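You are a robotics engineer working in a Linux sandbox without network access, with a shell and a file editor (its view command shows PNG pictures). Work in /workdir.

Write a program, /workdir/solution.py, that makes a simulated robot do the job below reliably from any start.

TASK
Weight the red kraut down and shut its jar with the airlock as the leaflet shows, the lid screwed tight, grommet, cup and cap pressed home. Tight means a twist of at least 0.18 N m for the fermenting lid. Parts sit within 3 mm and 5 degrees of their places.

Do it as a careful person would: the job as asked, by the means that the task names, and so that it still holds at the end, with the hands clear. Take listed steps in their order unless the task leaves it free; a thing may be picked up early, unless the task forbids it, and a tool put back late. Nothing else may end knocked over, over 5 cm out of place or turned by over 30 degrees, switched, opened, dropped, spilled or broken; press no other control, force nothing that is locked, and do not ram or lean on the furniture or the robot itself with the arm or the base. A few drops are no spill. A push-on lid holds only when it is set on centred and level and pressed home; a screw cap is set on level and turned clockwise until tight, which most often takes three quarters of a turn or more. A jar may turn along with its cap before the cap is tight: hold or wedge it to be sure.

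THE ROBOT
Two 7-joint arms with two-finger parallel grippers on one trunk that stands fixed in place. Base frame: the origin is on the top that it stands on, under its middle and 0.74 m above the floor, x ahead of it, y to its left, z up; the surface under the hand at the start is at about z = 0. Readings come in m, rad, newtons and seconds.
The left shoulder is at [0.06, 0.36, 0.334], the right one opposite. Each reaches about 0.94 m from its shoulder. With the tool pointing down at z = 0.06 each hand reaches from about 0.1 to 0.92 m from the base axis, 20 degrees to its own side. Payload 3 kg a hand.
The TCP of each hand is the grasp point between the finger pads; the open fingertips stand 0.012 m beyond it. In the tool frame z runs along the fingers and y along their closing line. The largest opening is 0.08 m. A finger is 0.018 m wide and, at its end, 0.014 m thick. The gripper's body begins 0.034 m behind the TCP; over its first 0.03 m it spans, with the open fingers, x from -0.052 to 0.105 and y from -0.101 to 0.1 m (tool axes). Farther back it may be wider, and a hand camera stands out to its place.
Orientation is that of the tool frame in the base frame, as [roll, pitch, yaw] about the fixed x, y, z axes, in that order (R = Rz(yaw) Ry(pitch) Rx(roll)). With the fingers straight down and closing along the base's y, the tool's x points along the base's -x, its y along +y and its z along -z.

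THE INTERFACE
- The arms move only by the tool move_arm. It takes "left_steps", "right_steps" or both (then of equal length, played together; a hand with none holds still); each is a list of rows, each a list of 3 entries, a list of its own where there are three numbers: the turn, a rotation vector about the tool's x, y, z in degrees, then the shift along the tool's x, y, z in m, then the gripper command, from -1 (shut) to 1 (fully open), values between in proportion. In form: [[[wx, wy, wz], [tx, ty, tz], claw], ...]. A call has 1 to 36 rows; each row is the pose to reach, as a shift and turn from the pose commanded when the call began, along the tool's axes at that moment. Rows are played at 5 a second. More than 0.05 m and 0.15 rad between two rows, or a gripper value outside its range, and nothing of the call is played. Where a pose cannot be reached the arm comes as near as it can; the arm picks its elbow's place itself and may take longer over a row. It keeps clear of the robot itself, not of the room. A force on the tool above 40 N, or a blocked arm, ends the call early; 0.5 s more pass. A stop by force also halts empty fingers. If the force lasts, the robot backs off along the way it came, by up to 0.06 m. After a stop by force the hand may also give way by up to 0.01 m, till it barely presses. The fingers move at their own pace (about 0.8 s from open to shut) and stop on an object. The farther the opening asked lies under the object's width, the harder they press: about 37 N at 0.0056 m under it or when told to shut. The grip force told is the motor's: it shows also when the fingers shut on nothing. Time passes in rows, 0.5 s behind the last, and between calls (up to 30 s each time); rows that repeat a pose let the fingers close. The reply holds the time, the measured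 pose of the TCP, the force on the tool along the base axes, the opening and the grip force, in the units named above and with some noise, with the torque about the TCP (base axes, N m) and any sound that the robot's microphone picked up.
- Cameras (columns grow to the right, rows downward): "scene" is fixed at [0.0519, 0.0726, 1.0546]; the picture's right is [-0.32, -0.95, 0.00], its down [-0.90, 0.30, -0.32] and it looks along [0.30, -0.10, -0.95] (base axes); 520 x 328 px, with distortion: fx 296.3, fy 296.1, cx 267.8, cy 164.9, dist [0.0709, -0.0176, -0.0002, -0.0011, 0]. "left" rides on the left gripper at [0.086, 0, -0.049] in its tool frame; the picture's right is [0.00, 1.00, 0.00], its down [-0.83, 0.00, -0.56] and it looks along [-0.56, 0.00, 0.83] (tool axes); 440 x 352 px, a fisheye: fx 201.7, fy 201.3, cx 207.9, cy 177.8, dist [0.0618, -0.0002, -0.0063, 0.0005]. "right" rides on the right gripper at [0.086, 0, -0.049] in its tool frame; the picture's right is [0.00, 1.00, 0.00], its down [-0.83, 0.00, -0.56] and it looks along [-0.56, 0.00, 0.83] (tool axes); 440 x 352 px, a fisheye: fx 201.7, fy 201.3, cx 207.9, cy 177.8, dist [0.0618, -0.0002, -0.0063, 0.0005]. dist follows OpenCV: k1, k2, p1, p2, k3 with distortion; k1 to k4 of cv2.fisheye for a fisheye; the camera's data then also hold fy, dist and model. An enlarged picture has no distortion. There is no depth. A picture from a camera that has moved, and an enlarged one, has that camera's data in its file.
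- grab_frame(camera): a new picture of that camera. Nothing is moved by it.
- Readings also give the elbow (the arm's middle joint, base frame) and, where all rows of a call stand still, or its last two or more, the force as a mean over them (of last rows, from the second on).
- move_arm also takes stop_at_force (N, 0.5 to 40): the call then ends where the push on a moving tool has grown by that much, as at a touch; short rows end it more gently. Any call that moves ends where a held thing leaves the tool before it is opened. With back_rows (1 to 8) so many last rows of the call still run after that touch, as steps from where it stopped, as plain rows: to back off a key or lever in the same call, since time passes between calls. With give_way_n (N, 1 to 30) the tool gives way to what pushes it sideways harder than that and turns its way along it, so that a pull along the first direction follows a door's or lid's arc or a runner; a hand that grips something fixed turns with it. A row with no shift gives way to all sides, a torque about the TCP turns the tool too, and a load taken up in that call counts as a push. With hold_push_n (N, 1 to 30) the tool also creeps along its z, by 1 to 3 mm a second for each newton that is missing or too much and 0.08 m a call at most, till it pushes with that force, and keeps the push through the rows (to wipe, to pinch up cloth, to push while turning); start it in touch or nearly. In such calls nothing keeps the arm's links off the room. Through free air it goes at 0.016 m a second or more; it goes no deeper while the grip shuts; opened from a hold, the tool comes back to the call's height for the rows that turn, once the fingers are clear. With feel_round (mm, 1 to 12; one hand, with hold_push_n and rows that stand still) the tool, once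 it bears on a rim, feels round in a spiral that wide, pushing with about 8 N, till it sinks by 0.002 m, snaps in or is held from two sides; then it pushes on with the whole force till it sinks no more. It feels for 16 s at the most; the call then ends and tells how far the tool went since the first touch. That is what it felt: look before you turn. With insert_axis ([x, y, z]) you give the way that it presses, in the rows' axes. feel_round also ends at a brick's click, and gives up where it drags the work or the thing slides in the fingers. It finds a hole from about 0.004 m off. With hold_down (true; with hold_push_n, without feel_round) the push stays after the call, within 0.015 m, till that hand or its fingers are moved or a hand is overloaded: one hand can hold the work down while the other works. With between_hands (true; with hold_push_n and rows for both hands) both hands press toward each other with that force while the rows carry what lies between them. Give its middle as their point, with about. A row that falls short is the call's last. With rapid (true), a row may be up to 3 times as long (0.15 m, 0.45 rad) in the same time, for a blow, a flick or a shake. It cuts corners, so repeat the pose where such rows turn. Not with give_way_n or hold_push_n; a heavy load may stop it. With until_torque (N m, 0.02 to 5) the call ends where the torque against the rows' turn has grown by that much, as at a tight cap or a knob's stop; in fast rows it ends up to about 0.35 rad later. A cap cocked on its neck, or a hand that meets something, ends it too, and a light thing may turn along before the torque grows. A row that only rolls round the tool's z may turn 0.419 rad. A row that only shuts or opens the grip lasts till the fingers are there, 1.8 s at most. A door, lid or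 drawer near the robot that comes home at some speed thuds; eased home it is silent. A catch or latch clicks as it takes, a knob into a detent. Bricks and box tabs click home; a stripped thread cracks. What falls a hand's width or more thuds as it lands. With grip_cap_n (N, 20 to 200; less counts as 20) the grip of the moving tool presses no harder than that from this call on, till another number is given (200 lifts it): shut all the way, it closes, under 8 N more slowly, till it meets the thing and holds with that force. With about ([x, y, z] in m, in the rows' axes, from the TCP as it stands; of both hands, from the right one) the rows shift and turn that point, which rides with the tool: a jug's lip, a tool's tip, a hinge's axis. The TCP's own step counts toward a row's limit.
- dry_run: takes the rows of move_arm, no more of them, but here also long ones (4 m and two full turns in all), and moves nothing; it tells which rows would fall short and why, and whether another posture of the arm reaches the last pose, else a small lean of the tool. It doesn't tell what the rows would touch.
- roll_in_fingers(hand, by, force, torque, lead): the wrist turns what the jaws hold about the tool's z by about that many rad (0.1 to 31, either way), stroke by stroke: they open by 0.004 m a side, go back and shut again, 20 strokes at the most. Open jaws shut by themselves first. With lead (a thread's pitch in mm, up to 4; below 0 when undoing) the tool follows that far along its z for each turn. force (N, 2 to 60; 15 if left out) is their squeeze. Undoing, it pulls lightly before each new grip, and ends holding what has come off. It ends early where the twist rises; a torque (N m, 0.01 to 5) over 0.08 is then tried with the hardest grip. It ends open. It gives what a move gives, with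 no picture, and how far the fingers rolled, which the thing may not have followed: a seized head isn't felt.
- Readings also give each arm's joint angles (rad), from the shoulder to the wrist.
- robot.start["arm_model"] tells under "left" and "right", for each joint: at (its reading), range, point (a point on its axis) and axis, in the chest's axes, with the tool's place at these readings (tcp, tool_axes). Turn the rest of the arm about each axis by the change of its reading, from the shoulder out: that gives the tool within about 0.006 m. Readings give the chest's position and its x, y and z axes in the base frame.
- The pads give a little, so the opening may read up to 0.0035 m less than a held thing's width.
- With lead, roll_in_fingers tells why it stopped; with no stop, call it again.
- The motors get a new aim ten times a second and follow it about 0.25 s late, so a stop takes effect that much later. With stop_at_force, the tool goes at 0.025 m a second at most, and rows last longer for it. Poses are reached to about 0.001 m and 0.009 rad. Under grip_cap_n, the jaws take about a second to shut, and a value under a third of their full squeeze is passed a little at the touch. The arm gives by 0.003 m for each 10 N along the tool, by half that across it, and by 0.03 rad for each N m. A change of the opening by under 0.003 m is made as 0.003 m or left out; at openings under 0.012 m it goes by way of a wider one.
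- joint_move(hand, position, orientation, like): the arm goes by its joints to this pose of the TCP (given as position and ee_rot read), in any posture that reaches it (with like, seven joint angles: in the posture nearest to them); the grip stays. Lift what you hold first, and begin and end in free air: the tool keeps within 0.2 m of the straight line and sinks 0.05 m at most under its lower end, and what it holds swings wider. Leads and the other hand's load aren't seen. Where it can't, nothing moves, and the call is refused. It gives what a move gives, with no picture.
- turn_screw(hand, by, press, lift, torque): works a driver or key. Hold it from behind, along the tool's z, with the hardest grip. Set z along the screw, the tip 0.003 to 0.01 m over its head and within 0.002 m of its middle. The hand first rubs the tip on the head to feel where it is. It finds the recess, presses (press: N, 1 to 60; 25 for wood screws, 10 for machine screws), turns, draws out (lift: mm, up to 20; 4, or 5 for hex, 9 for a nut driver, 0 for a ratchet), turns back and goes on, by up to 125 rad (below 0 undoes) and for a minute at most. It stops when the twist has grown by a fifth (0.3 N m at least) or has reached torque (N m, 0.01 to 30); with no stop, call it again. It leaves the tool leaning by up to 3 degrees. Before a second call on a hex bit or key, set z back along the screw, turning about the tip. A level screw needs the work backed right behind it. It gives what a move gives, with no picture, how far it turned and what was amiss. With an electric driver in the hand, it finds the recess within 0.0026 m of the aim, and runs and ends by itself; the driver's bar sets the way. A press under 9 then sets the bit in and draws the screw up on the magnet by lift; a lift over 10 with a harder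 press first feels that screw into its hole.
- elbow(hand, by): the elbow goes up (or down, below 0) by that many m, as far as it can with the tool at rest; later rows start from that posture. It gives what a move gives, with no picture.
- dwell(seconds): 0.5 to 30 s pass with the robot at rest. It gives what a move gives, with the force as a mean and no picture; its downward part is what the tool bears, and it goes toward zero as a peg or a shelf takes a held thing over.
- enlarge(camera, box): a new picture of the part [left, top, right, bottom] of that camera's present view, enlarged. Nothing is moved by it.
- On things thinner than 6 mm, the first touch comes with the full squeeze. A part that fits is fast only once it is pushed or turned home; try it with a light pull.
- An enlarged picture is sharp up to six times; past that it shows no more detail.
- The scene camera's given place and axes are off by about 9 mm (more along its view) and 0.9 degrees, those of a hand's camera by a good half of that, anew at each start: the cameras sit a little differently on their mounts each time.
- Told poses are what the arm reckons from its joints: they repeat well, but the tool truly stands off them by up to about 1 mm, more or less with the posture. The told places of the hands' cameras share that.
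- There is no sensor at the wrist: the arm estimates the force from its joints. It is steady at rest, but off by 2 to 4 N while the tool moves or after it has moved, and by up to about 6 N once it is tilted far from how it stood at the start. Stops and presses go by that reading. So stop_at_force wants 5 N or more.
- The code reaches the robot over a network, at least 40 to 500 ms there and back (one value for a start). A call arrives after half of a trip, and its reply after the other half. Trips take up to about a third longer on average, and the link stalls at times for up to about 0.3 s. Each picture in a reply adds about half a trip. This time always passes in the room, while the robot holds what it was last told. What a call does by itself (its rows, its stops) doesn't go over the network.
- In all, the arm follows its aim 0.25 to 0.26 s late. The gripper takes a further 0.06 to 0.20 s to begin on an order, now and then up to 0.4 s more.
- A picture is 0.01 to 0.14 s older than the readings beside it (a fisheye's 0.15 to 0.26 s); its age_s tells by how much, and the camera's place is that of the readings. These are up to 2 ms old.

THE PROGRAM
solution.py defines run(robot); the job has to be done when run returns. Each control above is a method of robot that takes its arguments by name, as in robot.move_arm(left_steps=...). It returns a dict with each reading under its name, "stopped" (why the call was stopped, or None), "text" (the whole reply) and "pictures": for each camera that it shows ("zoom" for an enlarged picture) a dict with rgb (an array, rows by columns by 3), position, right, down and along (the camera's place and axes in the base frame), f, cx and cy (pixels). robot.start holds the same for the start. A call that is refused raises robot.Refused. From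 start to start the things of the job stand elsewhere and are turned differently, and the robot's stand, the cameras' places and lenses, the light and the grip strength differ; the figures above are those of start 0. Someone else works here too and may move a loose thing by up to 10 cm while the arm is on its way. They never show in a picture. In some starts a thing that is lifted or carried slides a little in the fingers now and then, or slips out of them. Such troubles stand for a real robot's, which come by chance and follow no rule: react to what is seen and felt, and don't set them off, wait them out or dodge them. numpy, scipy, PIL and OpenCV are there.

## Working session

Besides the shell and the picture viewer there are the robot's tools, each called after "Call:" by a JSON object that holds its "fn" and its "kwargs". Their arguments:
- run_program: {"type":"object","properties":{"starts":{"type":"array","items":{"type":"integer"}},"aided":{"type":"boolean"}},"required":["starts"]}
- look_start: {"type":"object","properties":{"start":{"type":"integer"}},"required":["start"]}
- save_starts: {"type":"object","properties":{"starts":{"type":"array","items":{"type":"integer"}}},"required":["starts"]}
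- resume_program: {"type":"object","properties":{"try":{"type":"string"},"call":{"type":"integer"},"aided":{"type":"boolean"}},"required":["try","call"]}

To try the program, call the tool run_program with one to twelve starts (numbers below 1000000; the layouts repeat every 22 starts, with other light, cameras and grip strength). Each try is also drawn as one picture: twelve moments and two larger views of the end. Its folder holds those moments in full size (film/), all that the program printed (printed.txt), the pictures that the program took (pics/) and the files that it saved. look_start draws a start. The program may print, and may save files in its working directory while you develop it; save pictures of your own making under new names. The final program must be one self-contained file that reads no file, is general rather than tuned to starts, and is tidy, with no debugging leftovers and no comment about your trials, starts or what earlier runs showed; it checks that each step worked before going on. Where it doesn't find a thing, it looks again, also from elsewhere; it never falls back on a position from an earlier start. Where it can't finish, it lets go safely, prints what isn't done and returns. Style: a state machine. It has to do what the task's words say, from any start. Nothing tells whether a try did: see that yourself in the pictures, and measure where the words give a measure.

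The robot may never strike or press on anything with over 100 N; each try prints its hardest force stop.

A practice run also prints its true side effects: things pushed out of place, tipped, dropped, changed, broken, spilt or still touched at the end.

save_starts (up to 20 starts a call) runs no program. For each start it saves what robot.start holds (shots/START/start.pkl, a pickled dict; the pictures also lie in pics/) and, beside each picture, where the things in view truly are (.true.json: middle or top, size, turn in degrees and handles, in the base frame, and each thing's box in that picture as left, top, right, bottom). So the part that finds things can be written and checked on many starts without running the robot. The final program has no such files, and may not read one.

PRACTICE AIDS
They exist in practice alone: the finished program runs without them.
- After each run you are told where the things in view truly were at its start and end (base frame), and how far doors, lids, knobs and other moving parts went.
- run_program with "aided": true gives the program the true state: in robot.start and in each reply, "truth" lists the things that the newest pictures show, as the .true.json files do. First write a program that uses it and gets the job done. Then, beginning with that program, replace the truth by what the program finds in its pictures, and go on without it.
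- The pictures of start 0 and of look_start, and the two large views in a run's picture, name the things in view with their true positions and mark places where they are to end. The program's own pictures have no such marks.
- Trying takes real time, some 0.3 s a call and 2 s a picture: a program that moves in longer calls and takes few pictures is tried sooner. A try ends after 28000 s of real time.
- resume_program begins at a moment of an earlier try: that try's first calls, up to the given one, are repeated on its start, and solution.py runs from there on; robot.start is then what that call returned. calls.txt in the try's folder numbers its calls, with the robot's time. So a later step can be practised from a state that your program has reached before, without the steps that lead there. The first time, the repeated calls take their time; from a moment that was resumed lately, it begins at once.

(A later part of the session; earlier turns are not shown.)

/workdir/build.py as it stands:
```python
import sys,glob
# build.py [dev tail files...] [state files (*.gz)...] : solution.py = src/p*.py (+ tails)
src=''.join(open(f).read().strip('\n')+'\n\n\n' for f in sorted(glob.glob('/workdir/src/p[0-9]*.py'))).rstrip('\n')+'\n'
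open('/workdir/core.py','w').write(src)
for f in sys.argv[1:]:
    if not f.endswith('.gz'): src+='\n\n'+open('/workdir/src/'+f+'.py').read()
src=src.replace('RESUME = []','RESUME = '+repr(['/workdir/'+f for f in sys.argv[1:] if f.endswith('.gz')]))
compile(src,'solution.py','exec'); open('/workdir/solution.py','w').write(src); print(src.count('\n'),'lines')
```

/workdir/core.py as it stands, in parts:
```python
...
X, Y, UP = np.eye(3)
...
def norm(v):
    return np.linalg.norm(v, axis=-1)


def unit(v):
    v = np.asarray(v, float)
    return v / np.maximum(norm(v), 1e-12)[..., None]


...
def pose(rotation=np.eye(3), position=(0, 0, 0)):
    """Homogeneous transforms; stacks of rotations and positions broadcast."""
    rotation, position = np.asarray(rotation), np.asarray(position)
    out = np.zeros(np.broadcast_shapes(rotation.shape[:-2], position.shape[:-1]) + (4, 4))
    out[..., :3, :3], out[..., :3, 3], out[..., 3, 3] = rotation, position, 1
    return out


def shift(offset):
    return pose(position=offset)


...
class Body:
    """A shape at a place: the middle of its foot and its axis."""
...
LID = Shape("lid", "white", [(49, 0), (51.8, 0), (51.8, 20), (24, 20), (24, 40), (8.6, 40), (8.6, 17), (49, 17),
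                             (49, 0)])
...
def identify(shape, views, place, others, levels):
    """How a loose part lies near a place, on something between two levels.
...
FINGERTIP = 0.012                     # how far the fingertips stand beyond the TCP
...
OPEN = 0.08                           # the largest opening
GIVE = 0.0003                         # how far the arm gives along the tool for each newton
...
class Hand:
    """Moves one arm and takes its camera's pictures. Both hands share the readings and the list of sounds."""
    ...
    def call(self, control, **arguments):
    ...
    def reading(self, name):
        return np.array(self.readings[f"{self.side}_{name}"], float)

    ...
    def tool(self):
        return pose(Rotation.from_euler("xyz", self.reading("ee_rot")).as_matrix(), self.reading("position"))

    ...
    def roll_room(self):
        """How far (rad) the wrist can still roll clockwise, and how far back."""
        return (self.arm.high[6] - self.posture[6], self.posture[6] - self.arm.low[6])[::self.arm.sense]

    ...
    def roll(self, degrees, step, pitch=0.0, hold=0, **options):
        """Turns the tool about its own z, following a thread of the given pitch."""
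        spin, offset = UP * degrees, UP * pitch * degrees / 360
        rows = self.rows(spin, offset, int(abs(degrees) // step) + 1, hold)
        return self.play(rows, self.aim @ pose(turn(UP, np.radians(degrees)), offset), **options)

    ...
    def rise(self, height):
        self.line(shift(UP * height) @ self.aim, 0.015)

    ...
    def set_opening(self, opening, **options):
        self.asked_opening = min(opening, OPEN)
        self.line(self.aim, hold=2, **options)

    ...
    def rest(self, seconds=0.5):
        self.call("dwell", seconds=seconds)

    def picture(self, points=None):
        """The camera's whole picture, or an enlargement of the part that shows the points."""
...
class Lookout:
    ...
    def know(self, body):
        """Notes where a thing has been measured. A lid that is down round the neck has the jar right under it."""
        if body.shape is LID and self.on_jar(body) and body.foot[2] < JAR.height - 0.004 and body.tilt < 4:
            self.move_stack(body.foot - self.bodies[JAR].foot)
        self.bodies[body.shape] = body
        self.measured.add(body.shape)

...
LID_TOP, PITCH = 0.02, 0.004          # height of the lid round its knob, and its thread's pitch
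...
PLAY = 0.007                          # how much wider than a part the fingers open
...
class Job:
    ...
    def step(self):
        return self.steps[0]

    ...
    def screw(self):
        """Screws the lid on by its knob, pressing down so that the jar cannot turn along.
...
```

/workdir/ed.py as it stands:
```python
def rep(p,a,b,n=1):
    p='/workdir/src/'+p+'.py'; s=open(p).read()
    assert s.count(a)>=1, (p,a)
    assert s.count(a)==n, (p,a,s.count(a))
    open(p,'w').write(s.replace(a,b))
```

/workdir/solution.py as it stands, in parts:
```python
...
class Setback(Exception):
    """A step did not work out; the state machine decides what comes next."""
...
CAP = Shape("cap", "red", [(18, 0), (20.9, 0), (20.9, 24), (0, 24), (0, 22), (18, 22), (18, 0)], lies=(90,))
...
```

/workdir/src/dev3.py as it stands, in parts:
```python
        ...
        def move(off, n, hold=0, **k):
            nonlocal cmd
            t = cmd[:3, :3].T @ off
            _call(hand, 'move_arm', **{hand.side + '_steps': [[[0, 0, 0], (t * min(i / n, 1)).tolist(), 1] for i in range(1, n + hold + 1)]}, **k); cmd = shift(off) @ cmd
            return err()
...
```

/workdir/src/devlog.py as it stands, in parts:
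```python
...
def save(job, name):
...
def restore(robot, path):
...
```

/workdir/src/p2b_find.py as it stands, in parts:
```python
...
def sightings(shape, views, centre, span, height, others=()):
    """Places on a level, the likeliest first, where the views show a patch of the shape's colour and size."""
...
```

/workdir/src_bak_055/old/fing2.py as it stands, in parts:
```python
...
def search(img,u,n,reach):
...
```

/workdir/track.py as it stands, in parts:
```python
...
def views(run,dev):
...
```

```bash
cd /workdir && awk '$1>=255 && $1<=385 {d=$2-p; p=$2; if($4=="move_arm") printf "%s:%.1f ", $1,d; else if ($4!="dwell") printf "[%s] ", substr($4,1,4)} END{print ""}' runs/055_start104/calls.txt; ls runs/056_start110/state_* runs/056_start100/state_* runs/056_start104/state_* | tr '\n' ' ' | sed 's#runs/056_start##g;s#/state##g;s#.gz##g'; echo; grep -A1 "== screw" runs/056_*/log.txt | cut -c1-120; grep -n "bear\|SPLAY\|GIVE" src/p[0-9]*.py; cat src/p3_arm.py | sed -n 1,60p
```

```text
[enla] 256:1.7 257:0.8 259:4.6 260:1.1 261:0.8 262:1.2 263:2.2 264:1.6 266:0.8 268:0.8 269:7.5 271:0.7 273:7.5 276:8.0 279:1.9 282:2.0 285:2.0 286:2.4 287:0.8 288:2.9 289:1.9 290:1.6 292:0.8 294:0.8 295:7.5 297:0.7 299:0.8 300:1.9 303:2.0 306:1.9 309:2.0 311:0.7 313:0.7 314:2.4 316:0.8 318:2.0 321:2.0 324:8.7 325:2.3 326:0.9 327:2.9 328:1.3 329:1.6 331:0.8 333:0.8 334:5.8 336:0.8 338:0.8 339:1.9 341:0.8 343:2.0 346:2.0 349:9.6 351:0.8 353:0.8 354:1.4 356:0.8 358:0.8 359:0.9 360:1.4 361:1.1 362:1.4 [join] [enla] [enla] [join] [join] [enla] [enla] 372:1.8 373:1.2 [join] [grab] [join] [join] [enla] [grab] [join] [enla] [enla] 
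100_111 100_128 100_137 100_147 100_160 100_176 100_184 100_194 100_203 100_234 100_247 100_265 100_274 100_348 100_357 100_367 100_380 100_39 100_396 100_407 100_425 100_435 100_448 100_462 100_47 100_480 100_489 100_505 100_515 100_525 100_538 100_554 100_563 100_571 100_584 100_600 100_609 100_62 100_623 100_79 100_91 100_98 104_111 104_127 104_136 104_143 104_156 104_177 104_188 104_198 104_207 104_217 104_227 104_238 104_251 104_267 104_276 104_344 104_353 104_361 104_369 104_379 104_394 104_40 104_405 104_419 104_435 104_444 104_462 104_470 104_478 104_48 104_503 104_511 104_527 104_546 104_557 104_576 104_585 104_593 104_61 104_610 104_626 104_634 104_641 104_657 104_674 104_682 104_701 104_82 104_91 104_98 110_109 110_131 110_141 110_149 110_162 110_178 110_189 110_199 110_211 110_219 110_234 110_250 110_259 110_335 110_344 110_353 110_377 110_388 110_39 110_412 110_419 110_433 110_450 110_459 110_47 110_474 110_488 110_499 110_515 110_533 110_542 110_558 110_567 110_576 110_592 110_60 110_609 110_619 110_627 110_640 110_660 110_669 110_684 110_78 110_88 110_96 
runs/056_start100/log.txt:== screw lid cpu59 
runs/056_start100/log.txt-  #275 t349 l join position=[0.275, 0.05, 0.197] -> [274.5  50.3 197.7] F[ 1.  -1.4 -0.5] Tz0.
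--
runs/056_start104/log.txt:== screw lid cpu45 
runs/056_start104/log.txt-  #277 t351 l join position=[0.341, -0.11, 0.197] -> [ 341.8 -110.2  197.4] F[-0.1 -0.7 -0.1] 
--
runs/056_start110/log.txt:== screw lid cpu46 
runs/056_start110/log.txt-  #260 t426 l join position=[0.203, -0.032, 0.197] -> [202.4 -32.7 197.6] F[1.7 0.8 0. ] Tz-0.
src/p2b_find.py:113:    """A body that is about where it is thought to be, fitted to the views; None if they don't bear it out."""
src/p4_hand.py:4:GIVE = 0.0003                         # how far the arm gives along the tool for each newton
src/p4_hand.py:5:SPLAY = 0.0001                        # and how far the tool then strives away from the shoulder
src/p4_hand.py:121:    def bear(self, force):
src/p4_hand.py:127:                self.rise(share * excess * GIVE)
src/p4_hand.py:133:        goal = shift(inward * SPLAY * (force - before) - drift) @ self.aim
src/p4_hand.py:140:        self.line(shift((UP * GIVE - inward * SPLAY) * force + UP * 0.002) @ self.aim, 0.001)
src/p5_lookout.py:120:            bearing = unit((eyes - body.middle) * [1, 1, 0])
src/p5_lookout.py:124:                costs += 3 * np.maximum(bearing @ unit(view.eye - body.middle), 0)
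src/p7_job.py:325:            hand.bear(16)
# ---------------------------------------------------------------- arms and free space

FINGERTIP = 0.012                     # how far the fingertips stand beyond the TCP
JOINT_WEIGHT = np.array([1.0, 1.0, 0.8, 0.8, 0.5, 0.5, 0.3])
EASY_RANGE = [-2.2, -9, -1.9, -9, -2.4, 0.08, -9], [2.2, 9, 1.9, 9, 2.4, 9, 9]     # keeps the arm from twisting up
GRIPPER_BALLS = MM * np.array(        # millimetres: centre in the tool's axes and radius
    [[0, y, -66, 42] for y in (-70, -25, 25, 70)] + [[-38, 0, -58, 27], [50, 0, -65, 30], [84, 0, -60, 33]]
    + [[0, 0, -120, 52], [0, 55, -122, 38], [0, -55, -122, 38], [0, 0, -165, 52], [0, 0, -207, 55], [0, 0, -243, 50]])


def gripper_boxes(opening):
    """Fingertips, finger links, body, plug and camera as (low, high) corners in the tool's axes."""
    half = opening / 2 / MM
    boxes = [[[-9, half, -8], [9, half + 14.5, 12]], [[-9, -half - 14.5, -8], [9, -half, 12]],
             [[-10.5, half, -34], [10.5, half + 25.5, -8]], [[-10.5, -half - 25.5, -34], [10.5, -half, -8]],
             [[-30, -102, -130], [30, 102, -34]], [[-53, -18, -78], [-30, 18, -38]],
             [[30, -28, -90], [107, 28, -34]]]
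    return MM * np.array(boxes)


def gripper_edges(opening):
    """Points along the edges of the gripper's boxes."""
    out = []
    for low, high in gripper_boxes(opening):
        points = grid(*(np.linspace(a, b, 3 + int((b - a) / 0.025)) for a, b in zip(low, high)))
        out.append(points[(np.isclose(points, low) | np.isclose(points, high)).sum(1) > 1])
    return np.vstack(out)


def gripper_gap(tool, opening, points):
    """Distance from the gripper to the nearest of the points, its body counted a little larger."""
    boxes = gripper_boxes(opening)
    near = carry(inverse(tool), points)
    near = near[(abs(near - [0.027, 0, -0.06]) < [0.105, 0.125, 0.095]).all(1)]
    beyond = np.maximum(boxes[:, :1] - near, near - boxes[:, 1:])
    gaps = norm(np.maximum(beyond, 0)) + np.minimum(beyond.max(-1), 0)
    return (gaps - 0.002 * (np.arange(len(boxes)) > 3)[:, None]).min(initial=0.02)


def angle_about(axis, start, end):
    return np.arctan2(dot(np.cross(start, end), axis), dot(start, end) - dot(start, axis) * dot(end, axis))


def two_turns(first, second, start, end, branch):
    """Angles about two square axes such that turn(first) turn(second) takes start to end; else NaN."""
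    a, b = dot(end, first), dot(start, second)
    rest = dot(start, start) - a * a - b * b
    height = branch * np.sqrt(np.where(rest > -1e-6, abs(rest), np.nan))
    middle = a[:, None] * first + b[:, None] * second + height[:, None] * np.cross(first, second)
    return angle_about(first, middle, end), angle_about(second, start, middle)


class Arm:
    """Kinematics of one arm, and balls that cover its links."""

    def __init__(self, side, start):
        model = start["arm_model"][side]
        chest = pose(np.array(start["chest axes"]).T, start["chest position"])
        self.at = np.array(model["at"])
        self.low, self.high = np.clip(np.array(model["range"]).T, *EASY_RANGE)
```

```bash
cd /workdir && cat > scr.py <<'E'
import sys,glob,re,numpy as np
np.set_printoptions(precision=1,suppress=True)
for run in sys.argv[1:]:
  for f in sorted(glob.glob(f'runs/{run}_*/log.txt')):
    t=open(f).read()
    for blk in re.findall(r'== screw.*?(?=\n== )',t,re.S):
        rows=[]
        for l in blk.split('\n'):
            m=re.search(r'#\d+ t\d+ (\w) move.* c0 .*-> \[(.*?)\] F\[(.*?)\] Tz(\S+)',l)
            if m: rows.append((m[1],np.array(m[2].split(),float),np.array(m[3].split(),float),l))
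        if not rows: continue
        F=np.array([r[2] for r in rows]); on=F[:,2]>9
        sh=np.array([60,360 if rows[0][0]=='l' else -360]); inw=sh-rows[0][1][:2]; d=np.linalg.norm(inw); inw/=d
        print(f.split('/')[1],rows[0][0],f'd{d:.0f}','walk',(rows[-1][1]-rows[0][1])[:2],'stalls',blk.count('torque grew'),'limits',blk.count('passed its limit'),f'Fz {F[on,2].mean():.1f}±{F[on,2].std():.1f} inward {(F[on,:2]@inw).mean():.1f} lat {np.linalg.norm(F[on,:2],axis=1).mean():.1f}')
E
python3 scr.py 030 043 053 056
```

```text
030_start24 l d394 walk [ 0.4 -1.2] stalls 4 limits 0 Fz 13.8±1.8 inward 5.1 lat 5.2
030_start25 l d463 walk [1.1 0.2] stalls 3 limits 0 Fz 13.7±2.6 inward 2.9 lat 3.7
030_start27 l d372 walk [ 2.7 -3. ] stalls 3 limits 2 Fz 15.4±2.3 inward 7.4 lat 7.5
030_start28 l d450 walk [ 0.6 -1.7] stalls 5 limits 0 Fz 13.2±2.6 inward 4.8 lat 5.0
030_start29 l d430 walk [ 1.6 -0.5] stalls 3 limits 0 Fz 13.3±1.9 inward 5.4 lat 5.6
030_start31 l d434 walk [0.1 0. ] stalls 3 limits 0 Fz 13.1±1.9 inward 4.3 lat 4.5
030_start34 l d377 walk [ 0.8 -3.7] stalls 6 limits 0 Fz 18.3±6.1 inward 6.3 lat 6.7
030_start36 l d508 walk [0.8 0.1] stalls 3 limits 0 Fz 13.0±2.3 inward 6.0 lat 6.3
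043_start44 l d418 walk [ 1.2 -0.6] stalls 3 limits 0 Fz 14.6±3.2 inward 5.9 lat 6.0
043_start49 l d372 walk [ 1.7 -1.8] stalls 4 limits 0 Fz 15.6±2.8 inward 7.8 lat 7.8
043_start51 l d430 walk [ 1.1 -1.3] stalls 5 limits 0 Fz 13.4±2.0 inward 6.2 lat 6.4
043_start56 l d377 walk [ 1.1 -1.7] stalls 4 limits 1 Fz 13.4±2.5 inward 5.0 lat 5.3
043_start58 l d508 walk [1.  0.4] stalls 3 limits 0 Fz 12.9±2.0 inward 5.5 lat 5.5
053_start49 l d372 walk [ 0.4 -3.6] stalls 5 limits 0 Fz 16.0±4.9 inward 6.5 lat 6.8
053_start50 l d449 walk [ 1.2 -1. ] stalls 5 limits 0 Fz 13.3±1.5 inward 4.9 lat 5.4
053_start66 l d418 walk [ 0.  -0.6] stalls 3 limits 0 Fz 13.6±1.5 inward 4.6 lat 4.7
053_start69 l d463 walk [ 0.2 -0.9] stalls 4 limits 0 Fz 13.6±2.2 inward 4.9 lat 5.2
053_start70 l d424 walk [0.5 0. ] stalls 4 limits 0 Fz 13.8±2.3 inward 4.8 lat 5.0
053_start75 l d434 walk [ 1.1 -0.2] stalls 3 limits 0 Fz 14.4±2.7 inward 2.3 lat 2.7
053_start83 l d409 walk [-0.1 -0.5] stalls 4 limits 0 Fz 13.9±1.6 inward 3.8 lat 4.0
053_start85 l d391 walk [ 1.5 -2.5] stalls 6 limits 0 Fz 13.9±1.6 inward 6.4 lat 6.6
056_start100 l d377 walk [ 2.4 -3. ] stalls 3 limits 2 Fz 17.4±5.0 inward 6.2 lat 6.7
056_start104 l d548 walk [ 0.9 -1.9] stalls 3 limits 0 Fz 12.7±2.0 inward 1.7 lat 4.6
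056_start110 l d417 walk [-0.4 -0.7] stalls 4 limits 0 Fz 13.6±1.7 inward 6.3 lat 6.5
```

```bash
cd /workdir && python3 - <<'E'
from ed import rep
rep('p4_hand','''GIVE = 0.0003                         # how far the arm gives along the tool for each newton
SPLAY = 0.0001                        # and how far the tool then strives away from the shoulder
''','''GIVE = 0.0002, 0.0002, 0.00035        # how far a hand that points down gives for each newton
SPLAY = 0.0001                        # and how far it strives away from the shoulder for each newton upward
''')
rep('p4_hand','''    def bear(self, force):
        """Leans on what the hand touches with about that force, by the arm's own give."""
        for share in (0.8, 0.6):
            self.rest()
            excess = np.clip(self.reading("force")[2] - force, -20, 20)
            if abs(excess) > 3:
                self.rise(share * excess * GIVE)

    def push(self, force, before, spot):
        """Changes a downward push, and draws the hand in or out so that it stays over a spot as the arm gives."""
        inward = unit((self.arm.point[0] - spot) * [1, 1, 0])
        drift = (self.tool[:3, 3] - spot) * [1, 1, 0]
        goal = shift(inward * SPLAY * (force - before) - drift) @ self.aim
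''','''    def give(self, force):
        """How far the tool gives way to a force on it."""
        outward = unit((self.tool[:3, 3] - self.arm.point[0]) * [1, 1, 0])
        return force * GIVE + SPLAY * (outward * force[2] + UP * (force @ outward))

    def bear(self, force):
        """Bears straight down on what the hand grips with about that force, by the arm's own give."""
        for share in (0.8, 0.6):
            self.rest()
            excess = np.clip(self.reading("force") - UP * force, -20, 20)
            if norm(excess) > 3:
                self.line(shift(share * self.give(excess)) @ self.aim)

    def push(self, force, before, spot):
        """Changes a downward push, and draws the hand in or out so that it stays over a spot as the arm gives."""
        drift = self.tool[:3, 3] + self.give(UP * (force - before)) - spot
        goal = shift(-drift * [1, 1, 0]) @ self.aim
''')
rep('p4_hand','''        inward = unit((self.arm.point[0] - self.tool[:3, 3]) * [1, 1, 0])
        self.line(shift((UP * GIVE - inward * SPLAY) * force + UP * 0.002) @ self.aim, 0.001)
''','''        self.line(shift(self.give(UP * force) + UP * 0.002) @ self.aim, 0.001)
''')
rep('p7_job','''        hand = self.hand
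        hand.set_opening(self.width + 2 * PLAY)
        hand.rise(0.009)
''','''        hand = self.hand
        hand.line(pose(hand.aim[:3, :3], hand.tool[:3, 3]))
        hand.set_opening(self.width + 2 * PLAY)
        hand.rise(0.005)
''')
rep('p7_job','''        hand.line(shift(-UP * 0.014) @ hand.aim, 0.002, stop_at_force=5)
        hand.set_opening(0, grip_cap_n=40)''','''        hand.line(shift(-UP * 0.012) @ hand.aim, 0.002, stop_at_force=5)
        hand.set_opening(0, grip_cap_n=40)''')
E
cat > src/probe_screw.py <<'E'
def old_bear(self, force):
    for share in (0.8, 0.6):
        self.rest()
        excess = np.clip(self.reading("force")[2] - force, -20, 20)
        if abs(excess) > 3:
            self.rise(share * excess * 0.0003)
def state(job, tag):
    TRUTH.clear(); job.hand.picture(); job.hand.call('grab_frame', camera='scene')
    j = TRUTH.get('kraut jar')
    s = ' '.join(f"{n.split()[-1]} {(np.array(TRUTH[n]['centre']) - j['centre'])[:2] * 1e3}" for n in ('packing disc', 'pickling weight') if n in TRUTH and j)
    line = f"{tag} jar {j and j['centre'][:2]} {j and j['yaw']} {s} lid {TRUTH.get('fermenting lid', {}).get('centre')} fast {job.fast}"
    log('RES', line); print(line)
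def probe(job):
    new_bear, hand = Hand.bear, job.hand
    for variant in VARIANTS:
        Hand.bear = variant == 'old' and old_bear or new_bear
        job.screw(); state(job, variant)
        Hand.bear = new_bear
        log('== undo')
        hand.set_opening(job.width + 2 * PLAY)
        hand.line(shift(-UP * 0.033) @ hand.aim)
        for grip in range(2):
            hand.roll(np.degrees(hand.roll_room[0] - 0.45), 20)
            hand.line(shift(-UP * 0.014) @ hand.aim, 0.002, stop_at_force=5)
            hand.set_opening(0, grip_cap_n=60)
            for stroke in range(3):
                hand.bear(18); hand.roll(-82, 4, PITCH)
            hand.line(pose(hand.aim[:3, :3], hand.tool[:3, 3]))
            hand.set_opening(job.width + 2 * PLAY); hand.rise(0.006)
        top = hand.tool[:3, 3] - UP * (0.006 + FINGERTIP + LID_TOP)
        job.lookout.know(Body(LID, top))
        hand.rise(0.04); hand.set_opening(OPEN); state(job, '  undone')
VARIANTS = ['new', 'new', 'old', 'new', 'old', 'new', 'new']
E
python3 build.py devlog probe_screw runs/056_start100/state_274.gz runs/056_start110/state_259.gz runs/056_start104/state_276.gz
```

```text
2122 lines
```

Call:
{"fn": "resume_program", "kwargs": {"try": "056_start100", "call": 274, "aided": true}}

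```text
start 100: the program ran to its end; ended at 1658 s after 793 calls; force stops 3, the hardest at 42 N; side effects: none; picture: runs/059_start100/film.png
truly, at the start (base frame, m): kraut jar middle [0.275, 0.05, 0.061], turned -90.0 degrees; packing disc middle [0.216, 0.181, 0.025], turned -116.0 degrees; pickling weight middle [0.344, 0.352, 0.024], turned -159.0 degrees; jar seal middle [0.395, 0.24, 0.015], turned -90.0 degrees; airlock bell middle [0.417, -0.217, 0.029], turned -114.0 degrees; fermenting lid middle [0.24, -0.15, 0.03], turned -90.0 degrees; rubber grommet middle [0.353, -0.243, 0.02], turned -30.0 degrees; airlock cup middle [0.363, -0.188, 0.028], turned -79.0 degrees; airlock cap middle [0.379, -0.075, 0.023], turned 91.0 degrees; kraut jar leaflet middle [0.584, 0.06, 0.133], turned -89.0 degrees; kraut jar parts board middle [0.315, -0.18, 0.015], turned -90.0 degrees
truly, at the end (base frame, m): kraut jar middle [0.276, 0.047, 0.061], turned -87.0 degrees; packing disc middle [0.276, 0.048, 0.103], turned -131.0 degrees; pickling weight middle [0.276, 0.047, 0.106], turned -86.0 degrees; airlock bell middle [0.417, -0.217, 0.029], turned -114.0 degrees; fermenting lid middle [0.276, 0.047, 0.134], turned -95.0 degrees; rubber grommet middle [0.353, -0.243, 0.02], turned -30.0 degrees; airlock cup middle [0.36, -0.189, 0.027], turned -165.0 degrees; airlock cap middle [0.379, -0.075, 0.023], turned 91.0 degrees; kraut jar parts board middle [0.315, -0.18, 0.015], turned -90.0 degrees; kraut jar parts board middle [0.315, 0.28, 0.005], turned -90.0 degrees; kraut jar leaflet middle [0.584, 0.06, 0.133], turned -89.0 degrees; blue t-shirt middle [0.285, -0.516, 0.028], its own corners (two of the hem, then the upper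 outer ends) [[0.222, -0.498, 0.002], [0.251, -0.585, 0.002], [0.281, -0.612, 0.001], [0.241, -0.434, 0.001]], the middle of its top edge [0.385, -0.537, 0.002], 20% lying open
new jar [0.274, 0.048] -94.0 disc [0. 0.] weight [0. 1.] lid [0.274, 0.048, 0.128] fast True
  undone jar [0.274, 0.048] -94.0 disc [0. 0.] weight [0. 0.] lid [0.274, 0.048, 0.134] fast True
new jar [0.274, 0.048] -93.0 disc [0. 1.] weight [0. 0.] lid [0.274, 0.048, 0.128] fast True
  undone jar [0.274, 0.048] -93.0 disc [0. 1.] weight [0. 0.] lid [0.274, 0.048, 0.134] fast True
old jar [0.274, 0.048] -92.0 disc [1. 0.] weight [1. 0.] lid [0.274, 0.048, 0.128] fast True
  undone jar [0.274, 0.048] -92.0 disc [1. 0.] weight [1. 0.] lid [0.274, 0.048, 0.134] fast True
new jar [0.275, 0.048] -90.0 disc [0. 0.] weight [0. 0.] lid [0.275, 0.048, 0.128] fast True
  undone jar [0.275, 0.048] -90.0 disc [0. 0.] weight [0. 0.] lid [0.275, 0.048, 0.134] fast True
old jar [0.275, 0.048] -89.0 disc [1. 0.] weight [1. 0.] lid [0.275, 0.048, 0.128] fast True
  undone jar [0.275, 0.047] -89.0 disc [1. 1.] weight [1. 0.] lid [0.275, 0.047, 0.134] fast True
new jar [0.276, 0.048] -88.0 disc [0. 0.] weight [ 0. -1.] lid [0.276, 0.048, 0.128] fast True
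  undone jar [0.276, 0.047] -87.0 disc [0. 1.] weight [0. 0.] lid [0.276, 0.047, 0.134] fast True
new jar [0.276, 0.047] -87.0 disc [0. 1.] weight [0. 0.] lid [0.276, 0.047, 0.128] fast True
  undone jar [0.276, 0.047] -87.0 disc [0. 1.] weight [0. 0.] lid [0.276, 0.047, 0.134] fast True
calls 1067 cpu 5
```

```bash
cd /workdir; python3 build.py >/dev/null; python3 scr.py 059; awk '/== screw/{n++} n==1' runs/059_start100/log.txt | awk '/== undo/{exit} {print}' | cut -c1-200 | sed 's/stopped in row/SR/'; grep -n "passed its limit" -B2 runs/059_start100/log.txt | cut -c1-220
```

```text
059_start100 l d377 walk [-0.6 -1.4] stalls 4 limits 3 Fz 14.7±3.2 inward 0.7 lat 2.8
059_start100 l d378 walk [-0.5  0. ] stalls 5 limits 0 Fz 13.7±2.0 inward 0.1 lat 1.8
059_start100 l d378 walk [ 0.5 -0.5] stalls 3 limits 0 Fz 13.5±2.2 inward 4.4 lat 4.5
059_start100 l d379 walk [0.7 0.3] stalls 3 limits 0 Fz 13.9±2.3 inward 0.6 lat 1.8
059_start100 l d379 walk [ 0.4 -0.1] stalls 3 limits 0 Fz 13.4±1.8 inward 4.3 lat 4.4
059_start100 l d380 walk [0.8 0.1] stalls 3 limits 0 Fz 13.3±1.7 inward 0.4 lat 0.9
059_start100 l d380 walk [0.2 0.3] stalls 4 limits 0 Fz 13.5±2.2 inward 0.3 lat 1.3
== screw lid cpu0 
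  #275 t349 l join position=[0.275, 0.05, 0.197] -> [275.   50.1 197.1] F[ 0.7 -1.2  0.3] Tz0.17 w79.9 g0 dq 0.04 q[ 0.5 -0.3  0.5  2.8  0.2  0.7 -3.1] 
   F0 measure lid v[0] foot [275.   50.2 115.4] tilt 0.1 moved [0.2 0.1 0.2] 0.1deg q0.82 o0.91 err [0.  0.1 0.4] tilt 0 
  #279 t352 l move 3r [0. 0. 0.] [0. 0. 0.] c62 -> [274.9  50.1 196.9] F[ 0.7 -1.1  0.2] Tz0.17 w61.9 g0 
  #280 t352 l move 1r [0. 0. 0.] [ 0.  -0.2 24. ] c62 -> [274.4  50.3 173.2] F[ 0.2 -1.5  0.3] Tz0.12 w61.9 g0 
  #282 t358 l move 23r [0. 0. 0.] [ 0. -0. 34.] c62 stop_at_force=6 -> [274.8  50.  146.9] F[-1.7 -1.   0.7] Tz0.06 w61.9 g0 SR 20 (left hand): the force on the tool changed by as much as 
  #283 t359 l move 1r [0. 0. 0.] [-0.1  0.3  0. ] c62 -> [274.8  50.  146.9] F[-1.4 -0.9  0.3] Tz0.07 w61.9 g0 
  #284 t360 l move 3r [0. 0. 0.] [0. 0. 0.] c62 -> [274.8  50.  146.9] F[-1.5 -1.1  0.3] Tz0.06 w61.9 g0 
  #285 t361 l move 1r [0. 0. 0.] [-0.  0. -5.] c62 -> [274.9  49.8 152.4] F[-0.6 -1.6 -0.2] Tz-0.02 w61.9 g0 
  #286 t364 l move 14r [  -0.    -0.  -264.3] [-0. -0. -0.] c62 -> [274.5  50.4 152. ] F[ 0.6 -1.5  0.1] Tz0.13 w61.9 g0 
  #287 t366 l move 7r [-0.  0.  0.] [-0. -0. 12.] c62 stop_at_force=5 -> [274.4  50.1 147. ] F[ 0.4 -1.9  0.4] Tz0.12 w61.9 g0 SR 5 (left hand): the force on the tool changed by as much as
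  #288 t367 l move 3r [-0.  0.  0.] [0. 0. 0.] c0 grip_cap_n=40 -> [274.6  49.8 147.1] F[ 0.9 -2.2  0.4] Tz0.08 w47.6 g33 
  #290 t369 l move 1r [-0.  0.  0.] [0.  0.9 4.2] c0 -> [274.6  49.8 147.1] F[ 0.6 -2.1 12.1] Tz0.12 w47.6 g32 
  #292 t371 l move 1r [-0.  0.  0.] [0.1 0.  0.7] c0 -> [274.6  49.8 147.1] F[-1.2  0.  17.7] Tz0.09 w47.6 g33 
  #293 t379 l move 35r [ 0.  0. 87.] [0. 0. 1.] c0 until_torque=0.27 -> [274.9  50.4 145.9] F[-2.2  4.8 14.1] Tz-0.03 w47.6 g32 
  #295 t380 l move 1r [-0. -0.  0.] [0.8 0.3 0.9] c0 -> [274.7  50.3 145.9] F[-0.4  2.8 17.1] Tz0.00 w47.6 g33 
  #297 t382 l move 1r [-0. -0.  0.] [ 0.3  0.  -2.7] c0 -> [274.7  50.3 145.9] F[ 5.3 -1.4  4.6] Tz0.00 w47.6 g32 
  #298 t391 l move 35r [ 0.  0. 87.] [0. 0. 1.] c0 until_torque=0.27 -> [275.2  50.1 145. ] F[ 0.7 -2.5  0. ] Tz0.10 w47.6 g33 SR 35 (left hand): the torque grew by the amount asked; the c
  #300 t393 l move 1r [0. 0. 0.] [ 0.2 -0.9  4.3] c0 -> [275.2  50.1 145. ] F[ 0.9 -1.2 11. ] Tz0.10 w47.6 g33 
  #302 t395 l move 1r [0. 0. 0.] [-0.  -0.2  1. ] c0 -> [275.2  50.1 145. ] F[-0.4 -0.6 14.1] Tz0.06 w47.6 g33 
  #303 t397 l move 7r [ 0.  0. 10.] [0.  0.  0.1] c0 until_torque=0.27 -> [275.2  50.1 144.9] F[-0.5  1.2 14.2] Tz0.07 w47.6 g33 
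  #306 t401 l move 7r [ 0.  0. 10.] [0.  0.  0.1] c0 until_torque=0.27 -> [275.2  50.  144.8] F[-0.2  0.8 14.3] Tz0.07 w47.6 g33 
  #309 t405 l move 7r [ 0.  0. 10.] [0.  0.  0.1] c0 until_torque=0.27 -> [275.3  49.9 144.7] F[-0.4  0.4 13.7] Tz0.15 w47.6 g33 
  #310 t406 l move 1r [0. 0. 0.] [ 0.4  1.2 -5.4] c0 -> [275.3  49.9 144.7] F[ 0.8 -1.5 -0.4] Tz0.13 w47.6 g33 
  #311 t408 l move 3r [0. 0. 0.] [0. 0. 0.] c62 -> [275.2  49.9 144.7] F[-0.3 -1.  -0.2] Tz0.14 w61.5 g0 
  #312 t408 l move 1r [0. 0. 0.] [-0.  0. -5.] c62 -> [275.1  50.1 150.1] F[ 0.  -0.9 -0.3] Tz0.06 w61.5 g0 
  #313 t411 l move 11r [  -0.    -0.  -200.6] [-0. -0. -0.] c62 -> [275.4  50.6 149.4] F[ 0.3 -2.   0.3] Tz0.08 w61.5 g0 
  #314 t413 l move 7r [0. 0. 0.] [-0.  0. 12.] c62 stop_at_force=5 -> [275.3  50.4 145. ] F[-0.4 -1.8  1.3] Tz0.18 w61.5 g0 SR 5 (left hand): the force on the tool changed by as much as wa
  #315 t414 l move 3r [0. 0. 0.] [0. 0. 0.] c0 grip_cap_n=40 -> [275.3  50.4 145.7] F[-1.2 -1.1  3.8] Tz0.20 w46.6 g33 
  #317 t416 l move 1r [0. 0. 0.] [0.1 1.  3.4] c0 -> [275.3  50.4 145.7] F[-0.6  1.9 13.4] Tz0.19 w46.6 g33 
  #319 t418 l move 1r [0. 0. 0.] [-0.1  0.4  0.6] c0 -> [275.3  50.4 145.6] F[-2.2 -0.1 16.2] Tz0.18 w46.6 g33 
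  #320 t425 l move 35r [ 0.  0. 87.] [0. 0. 1.] c0 until_torque=0.27 -> [275.2  49.4 144.6] F[ 0.3 -6.  10.3] Tz0.11 w46.6 g33 
  #323 t428 l move 1r [0. 0. 0.] [ 0.  -0.6  0.2] c0 -> [275.2  49.4 144.4] F[ 5.4  0.2 13.7] Tz0.02 w46.6 g33 
  #324 t436 l move 35r [ 0.  0. 87.] [0. 0. 1.] c0 until_torque=0.27 -> [274.7  49.4 143. ] F[ 4.1 -4.8  0.2] Tz0.03 w46.2 g32 
  #326 t438 l move 1r [0. 0. 0.] [-0.3 -0.7  2.3] c0 -> [274.9  49.3 142.9] F[ 2.  -2.4 14.3] Tz0.01 w46.2 g32 
  #328 t440 l move 1r [0. 0. 0.] [ 0.6  0.3 -0.4] c0 -> [274.9  49.3 143. ] F[ 0.4 -0.9  0.6] Tz0.09 w46.2 g32 SR 1 (left hand): the force on the tool passed its limit at 42 N (the reading
  #329 t448 l move 35r [ 0.  0. 87.] [0. 0. 1.] c0 until_torque=0.27 -> [274.5  50.1 141.8] F[1.6 3.1 0.6] Tz0.14 w46.2 g32 
  #330 t449 l move 1r [0. 0. 0.] [-0.8 -0.4  0.2] c0 -> [274.5  50.2 141.8] F[ 1.4 -0.7 -0.2] Tz0.16 w46.2 g32 
  #331 t450 l move 3r [0. 0. 0.] [0. 0. 0.] c62 -> [274.5  50.1 141.8] F[ 1.1 -0.9  0. ] Tz0.13 w62.2 g0 
  #332 t451 l move 1r [0. 0. 0.] [ 0.  0. -5.] c62 -> [274.8  50.1 146.4] F[ 1.4 -0.3 -0.1] Tz-0.14 w62.6 g0 
  #333 t454 l move 13r [  -0.    -0.  -258.5] [-0. -0. -0.] c62 -> [274.5  50.3 146.5] F[ 1.3 -1.2  1.5] Tz-0.02 w62.6 g0 
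  #334 t456 l move 6r [0. 0. 0.] [ 0.  0. 12.] c62 stop_at_force=5 -> [274.4  49.8 141.9] F[ 1.4 -1.1  0.9] Tz0.11 w62.6 g0 SR 4 (left hand): the force on the tool changed by as much as wa
  #335 t457 l move 3r [0. 0. 0.] [0. 0. 0.] c0 grip_cap_n=40 -> [274.6  49.6 142. ] F[-0.4 -3.1  0.8] Tz-0.04 w47.9 g33 
  #337 t459 l move 1r [0. 0. 0.] [0.1 1.1 2. ] c0 -> [274.4  49.7 142. ] F[ 3.5 -3.   4.9] Tz0.01 w47.9 g33 
  #339 t461 l move 1r [0. 0. 0.] [-0.3  0.   2.1] c0 -> [274.7  49.7 141.9] F[-2.   0.6 18.1] Tz0.01 w47.9 g33 
  #340 t469 l move 35r [ 0.  0. 87.] [0. 0. 1.] c0 until_torque=0.27 -> [274.4  49.6 140.9] F[ 2.6 -5.1  5.5] Tz0.22 w47.9 g33 
  #342 t471 l move 1r [0. 0. 0.] [-0.1 -0.3  2.3] c0 -> [274.2  49.1 141. ] F[-2.7  0.9  9. ] Tz-0.03 w47.9 g33 SR 1 (left hand): the force on the tool passed its limit at 40 N (the readin
  #344 t472 l move 1r [0. 0. 0.] [ 0.7 -0.3  3.1] c0 -> [274.1  48.7 141. ] F[-5.9  3.  24.7] Tz0.07 w47.9 g33 
  #345 t474 l move 35r [ 0.  0. 87.] [0. 0. 1.] c0 until_torque=0.27 -> [273.7  49.  141. ] F[ 0.8 -1.1  1.2] Tz-0.21 w47.9 g33 SR 3 (left hand): the torque grew by the amount asked; the c
  #347 t475 l move 1r [0. 0. 0.] [1.1 0.  3.9] c0 -> [273.7  49.  141. ] F[-0.6  0.5 14.7] Tz-0.28 w47.9 g33 
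  #349 t477 l move 7r [ 0.  0. 10.] [0.  0.  0.1] c0 until_torque=0.27 -> [273.7  48.9 141.1] F[ 2.7 -1.1  0.7] Tz0.04 w47.9 g33 SR 3 (left hand): the torque grew by the amount asked; the 
  #351 t480 l move 1r [0. 0. 0.] [0.7 0.2 4.1] c0 -> [273.9  48.6 140.8] F[ 2.3 -3.9  0.6] Tz0.14 w47.9 g33 SR 1 (left hand): the force on the tool passed its limit at 40 N (the readings a
  #353 t481 l move 1r [0. 0. 0.] [ 0.6 -0.3  2.9] c0 -> [274.   48.3 140.9] F[-5.7  0.5  8.8] Tz0.01 w47.9 g33 
  #354 t482 l move 7r [ 0.  0. 10.] [0.  0.  0.1] c0 until_torque=0.27 -> [274.   48.4 140.8] F[-4.1  3.5 11.3] Tz0.00 w47.9 g33 SR 3 (left hand): the torque grew by the amount asked; the 
   FELT -0.2
  #355 t484 l move 3r [0. 0. 0.] [0. 0. 0.] c62 -> [273.8  48.2 140.8] F[-0.7 -0.2  1.1] Tz0.02 w61.9 g0 
  #356 t486 l move 3r [0. 0. 0.] [  0.  -0. -40.] c62 -> [273.7  48.5 181. ] F[-0.4 -1.1 -0.4] Tz-0.03 w61.9 g0 
  #357 t487 l move 3r [0. 0. 0.] [0. 0. 0.] c80 -> [273.7  48.5 180.9] F[-0.5 -1.1 -0.6] Tz-0.03 w79.9 g0 
RES new jar [0.274, 0.048] -94.0 disc [0. 0.] weight [0. 1.] lid [0.274, 0.048, 0.128] fast True
34-  #324 t436 l move 35r [ 0.  0. 87.] [0. 0. 1.] c0 until_torque=0.27 -> [274.7  49.4 143. ] F[ 4.1 -4.8  0.2] Tz0.03 w46.2 g32 
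35-  #326 t438 l move 1r [0. 0. 0.] [-0.3 -0.7  2.3] c0 -> [274.9  49.3 142.9] F[ 2.  -2.4 14.3] Tz0.01 w46.2 g32 
36:  #328 t440 l move 1r [0. 0. 0.] [ 0.6  0.3 -0.4] c0 -> [274.9  49.3 143. ] F[ 0.4 -0.9  0.6] Tz0.09 w46.2 g32 stopped in row 1 (left hand): the force on the tool passed its limit at 42 N (the readings are from after 
--
45-  #339 t461 l move 1r [0. 0. 0.] [-0.3  0.   2.1] c0 -> [274.7  49.7 141.9] F[-2.   0.6 18.1] Tz0.01 w47.9 g33 
46-  #340 t469 l move 35r [ 0.  0. 87.] [0. 0. 1.] c0 until_torque=0.27 -> [274.4  49.6 140.9] F[ 2.6 -5.1  5.5] Tz0.22 w47.9 g33 
47:  #342 t471 l move 1r [0. 0. 0.] [-0.1 -0.3  2.3] c0 -> [274.2  49.1 141. ] F[-2.7  0.9  9. ] Tz-0.03 w47.9 g33 stopped in row 1 (left hand): the force on the tool passed its limit at 40 N (the readings are from after
--
50-  #347 t475 l move 1r [0. 0. 0.] [1.1 0.  3.9] c0 -> [273.7  49.  141. ] F[-0.6  0.5 14.7] Tz-0.28 w47.9 g33 
51-  #349 t477 l move 7r [ 0.  0. 10.] [0.  0.  0.1] c0 until_torque=0.27 -> [273.7  48.9 141.1] F[ 2.7 -1.1  0.7] Tz0.04 w47.9 g33 stopped in row 3 (left hand): the torque grew by the amount asked; the commanded pose is
52:  #351 t480 l move 1r [0. 0. 0.] [0.7 0.2 4.1] c0 -> [273.9  48.6 140.8] F[ 2.3 -3.9  0.6] Tz0.14 w47.9 g33 stopped in row 1 (left hand): the force on the tool passed its limit at 40 N (the readings are from after the
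```

```bash
cd /workdir && python3 - <<'E'
from ed import rep
rep('p4_hand','''        for share in (0.8, 0.6):
            self.rest()
            excess = np.clip(self.reading("force") - UP * force, -20, 20)
            if norm(excess) > 3:
                self.line(shift(share * self.give(excess)) @ self.aim)
''','''        for _ in range(4):
            if not self.line(pose(self.aim[:3, :3], self.tool[:3, 3] - self.give(UP * force)))["stopped"]:
                return
        raise Setback("the push was stopped")
''')
rep('p7_job','''        hand.line(pose(hand.aim[:3, :3], hand.tool[:3, 3]))
        hand.set_opening(self.width + 2 * PLAY)''','''        hand.bear(0)
        hand.set_opening(self.width + 2 * PLAY)''')
rep('p7_job','hand.bear(16)','hand.bear(15)')
E
python3 build.py >/dev/null; cp final_055.py solution.py
cat > /tmp/cap100.py <<'E'
import sys; sys.path.insert(0,'/workdir')
from track import *
vs=[(n,s,k,v) for n,s,k,v in views('055_start100','056_start100') if n>560]
for n,s,k,v in vs:
    if k=='zoom' or n>860: continue
    p=sightings(CAP,[v],(0.33,-0.03),0.13,0.025,[])
    print(n,s,k,[q*1e3 for q in p[:1]])
E
python3 /tmp/cap100.py | tail -70 | cut -c1-70 | paste - - ; sed -n '/^class Ground/,$p' src/p2b_find.py
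```

```text
586 left left [array([380., -73.,  25.])]	590 left left [array([380., -70.,  25.])]
610 left left [array([326., -19.,  25.])]	616 left left [array([335., -22.,  25.])]
623 left left [array([326., -19.,  25.])]	629 left left [array([326., -28.,  25.])]
637 left left [array([323., -19.,  25.])]	643 left left [array([335., -22.,  25.])]
648 left left []	650 left left []
652 left left []	655 right right [array([326., -25.,  25.])]
657 right right [array([323., -16.,  25.])]	659 right right [array([326., -37.,  25.])]
663 right right [array([326., -19.,  25.])]	668 right right [array([326., -22.,  25.])]
673 right right [array([326., -19.,  25.])]	678 right right [array([329., -25.,  25.])]
684 right right [array([326., -22.,  25.])]	690 right right [array([326., -28.,  25.])]
697 right right [array([326., -19.,  25.])]	704 left left [array([326., -25.,  25.])]
710 left left []	712 left left [array([326., -22.,  25.])]
714 left left []	717 right right [array([326., -25.,  25.])]
719 right right [array([323., -22.,  25.])]	721 right right [array([323., -31.,  25.])]
726 right right [array([326., -19.,  25.])]	732 right right [array([326., -28.,  25.])]
739 right right [array([326., -19.,  25.])]	744 right right [array([329., -25.,  25.])]
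751 right right [array([326., -22.,  25.])]	756 right right [array([326., -19.,  25.])]
762 right right [array([326., -22.,  25.])]	768 right right [array([326., -28.,  25.])]
774 right right [array([323., -25.,  25.])]	776 right right [array([323., -22.,  25.])]
778 right right [array([326., -37.,  25.])]	781 left left []
783 left left []	785 left left [array([338.,  -4.,  25.])]
790 left left [array([326., -25.,  25.])]	795 left left [array([335., -22.,  25.])]
801 left left [array([329., -22.,  25.])]	807 left left [array([326., -19.,  25.])]
827 left left []	
class Ground:
    """The height of what covers the table, cell by cell: the boards, and cloth that lies about."""

    CELL, CORNER, CLOTH = 0.003, np.array([0, -0.81]), 0.075

    def __init__(self, views, others):
        self.heights = np.zeros((230, 500), np.float32)
        self.cells = grid(*map(np.arange, self.heights.shape)) * self.CELL + self.CORNER
        for colour, level, top in (("wood", BOARD, BOARD), ("blue", 0.03, self.CLOTH)):
            share = colour_share(views, np.c_[self.cells, np.full(len(self.cells), level)], colour, others)
            patches = np.uint8(share > 0.5).reshape(self.heights.shape)
            for operation, size in ((cv2.MORPH_OPEN, 3), (cv2.MORPH_CLOSE, 17), (cv2.MORPH_OPEN, 7)):
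                patches = cv2.morphologyEx(patches, operation, np.ones((size, size)))
            for outline in cv2.findContours(patches, cv2.RETR_EXTERNAL, cv2.CHAIN_APPROX_SIMPLE)[0]:
                if cv2.contourArea(outline) * self.CELL ** 2 > 0.01:
                    corners = cv2.boxPoints(cv2.minAreaRect(outline)) if colour == "wood" else cv2.convexHull(outline)
                    cv2.fillConvexPoly(self.heights, np.rint(corners).astype(np.int32), top)
        inward = cv2.distanceTransform(np.uint8(self.heights > 2 * BOARD), cv2.DIST_L2, 3) * self.CELL
        self.heights = cv2.dilate(np.minimum(self.heights, 2 * BOARD + 1.2 * inward), np.ones((3, 3)))

    def level(self, points):
        index = np.rint((points[..., :2] - self.CORNER) / self.CELL).astype(int)
        return self.heights[tuple(np.moveaxis(np.clip(index, 0, np.array(self.heights.shape) - 1), -1, 0))]

    def gap(self, points):
        return (points[..., 2] - self.level(points)).min(-1)

    def points(self):
        points = np.c_[self.cells, self.heights.ravel()]
        return points[points[:, 2] > 2 * BOARD][::7]
```

```bash
cd /workdir && cat > /tmp/cap100b.py <<'E'
import sys,os; sys.path.insert(0,'/workdir'); os.chdir('/tmp')
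src=open('/workdir/core.py').read()+open('/workdir/src/devlog.py').read()
import track, core
vs=[(n,s,k,v) for n,s,k,v in track.views_abs() if 660<n<700] if 0 else None
os.chdir('/workdir'); vs=[(n,s,k,v) for n,s,k,v in track.views('055_start100','056_start100') if 660<n<700]
zs=[v for n,s,k,v in vs if k=='zoom'][:3]
b,m=core.identify(core.CAP,zs,core.np.array([.326,-.021,.025]),[],(0,0.01)); print(b.middle*1e3,b.axis,m)
os.chdir('/tmp'); exec(src)
job,_=restore(None,'/workdir/runs/056_start100/state_584.gz'); print(job.step.shape.name,[ (s.name,x.foot*1e3) for s,x in job.bodies.items()])
import pickle; pickle.dump((b.foot,b.axis),open('/tmp/cap100.pkl','wb'))
from PIL import Image
Image.fromarray(np.hstack([cv2.resize(np.uint8(np.clip(v.rgb,0,255)),(440,352)) for v in [x[3] for x in vs[:3]]])).save('/tmp/cap100.png')
E
python3 /tmp/cap100b.py
```

```text
[324.6 -20.7  14. ] [0. 0. 1.] 0.1313242914449017
cap [('jar', array([277.3,  47.2,   0. ])), ("cup's stand", array([ 377. , -130.1,   29.2])), ('packing disc', array([277.6,  47.5,  88.5])), ('weight', array([277.4,  47.5,  91.9])), ('seal', array([277.3,  47.2, 114. ])), ('lid', array([277.3,  47.2, 109. ])), ('grommet', array([277.3,  47.2, 139. ])), ('cup', array([277.3,  47.2, 140.8])), ('bell', array([277.3,  47.5, 171.8]))]
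```

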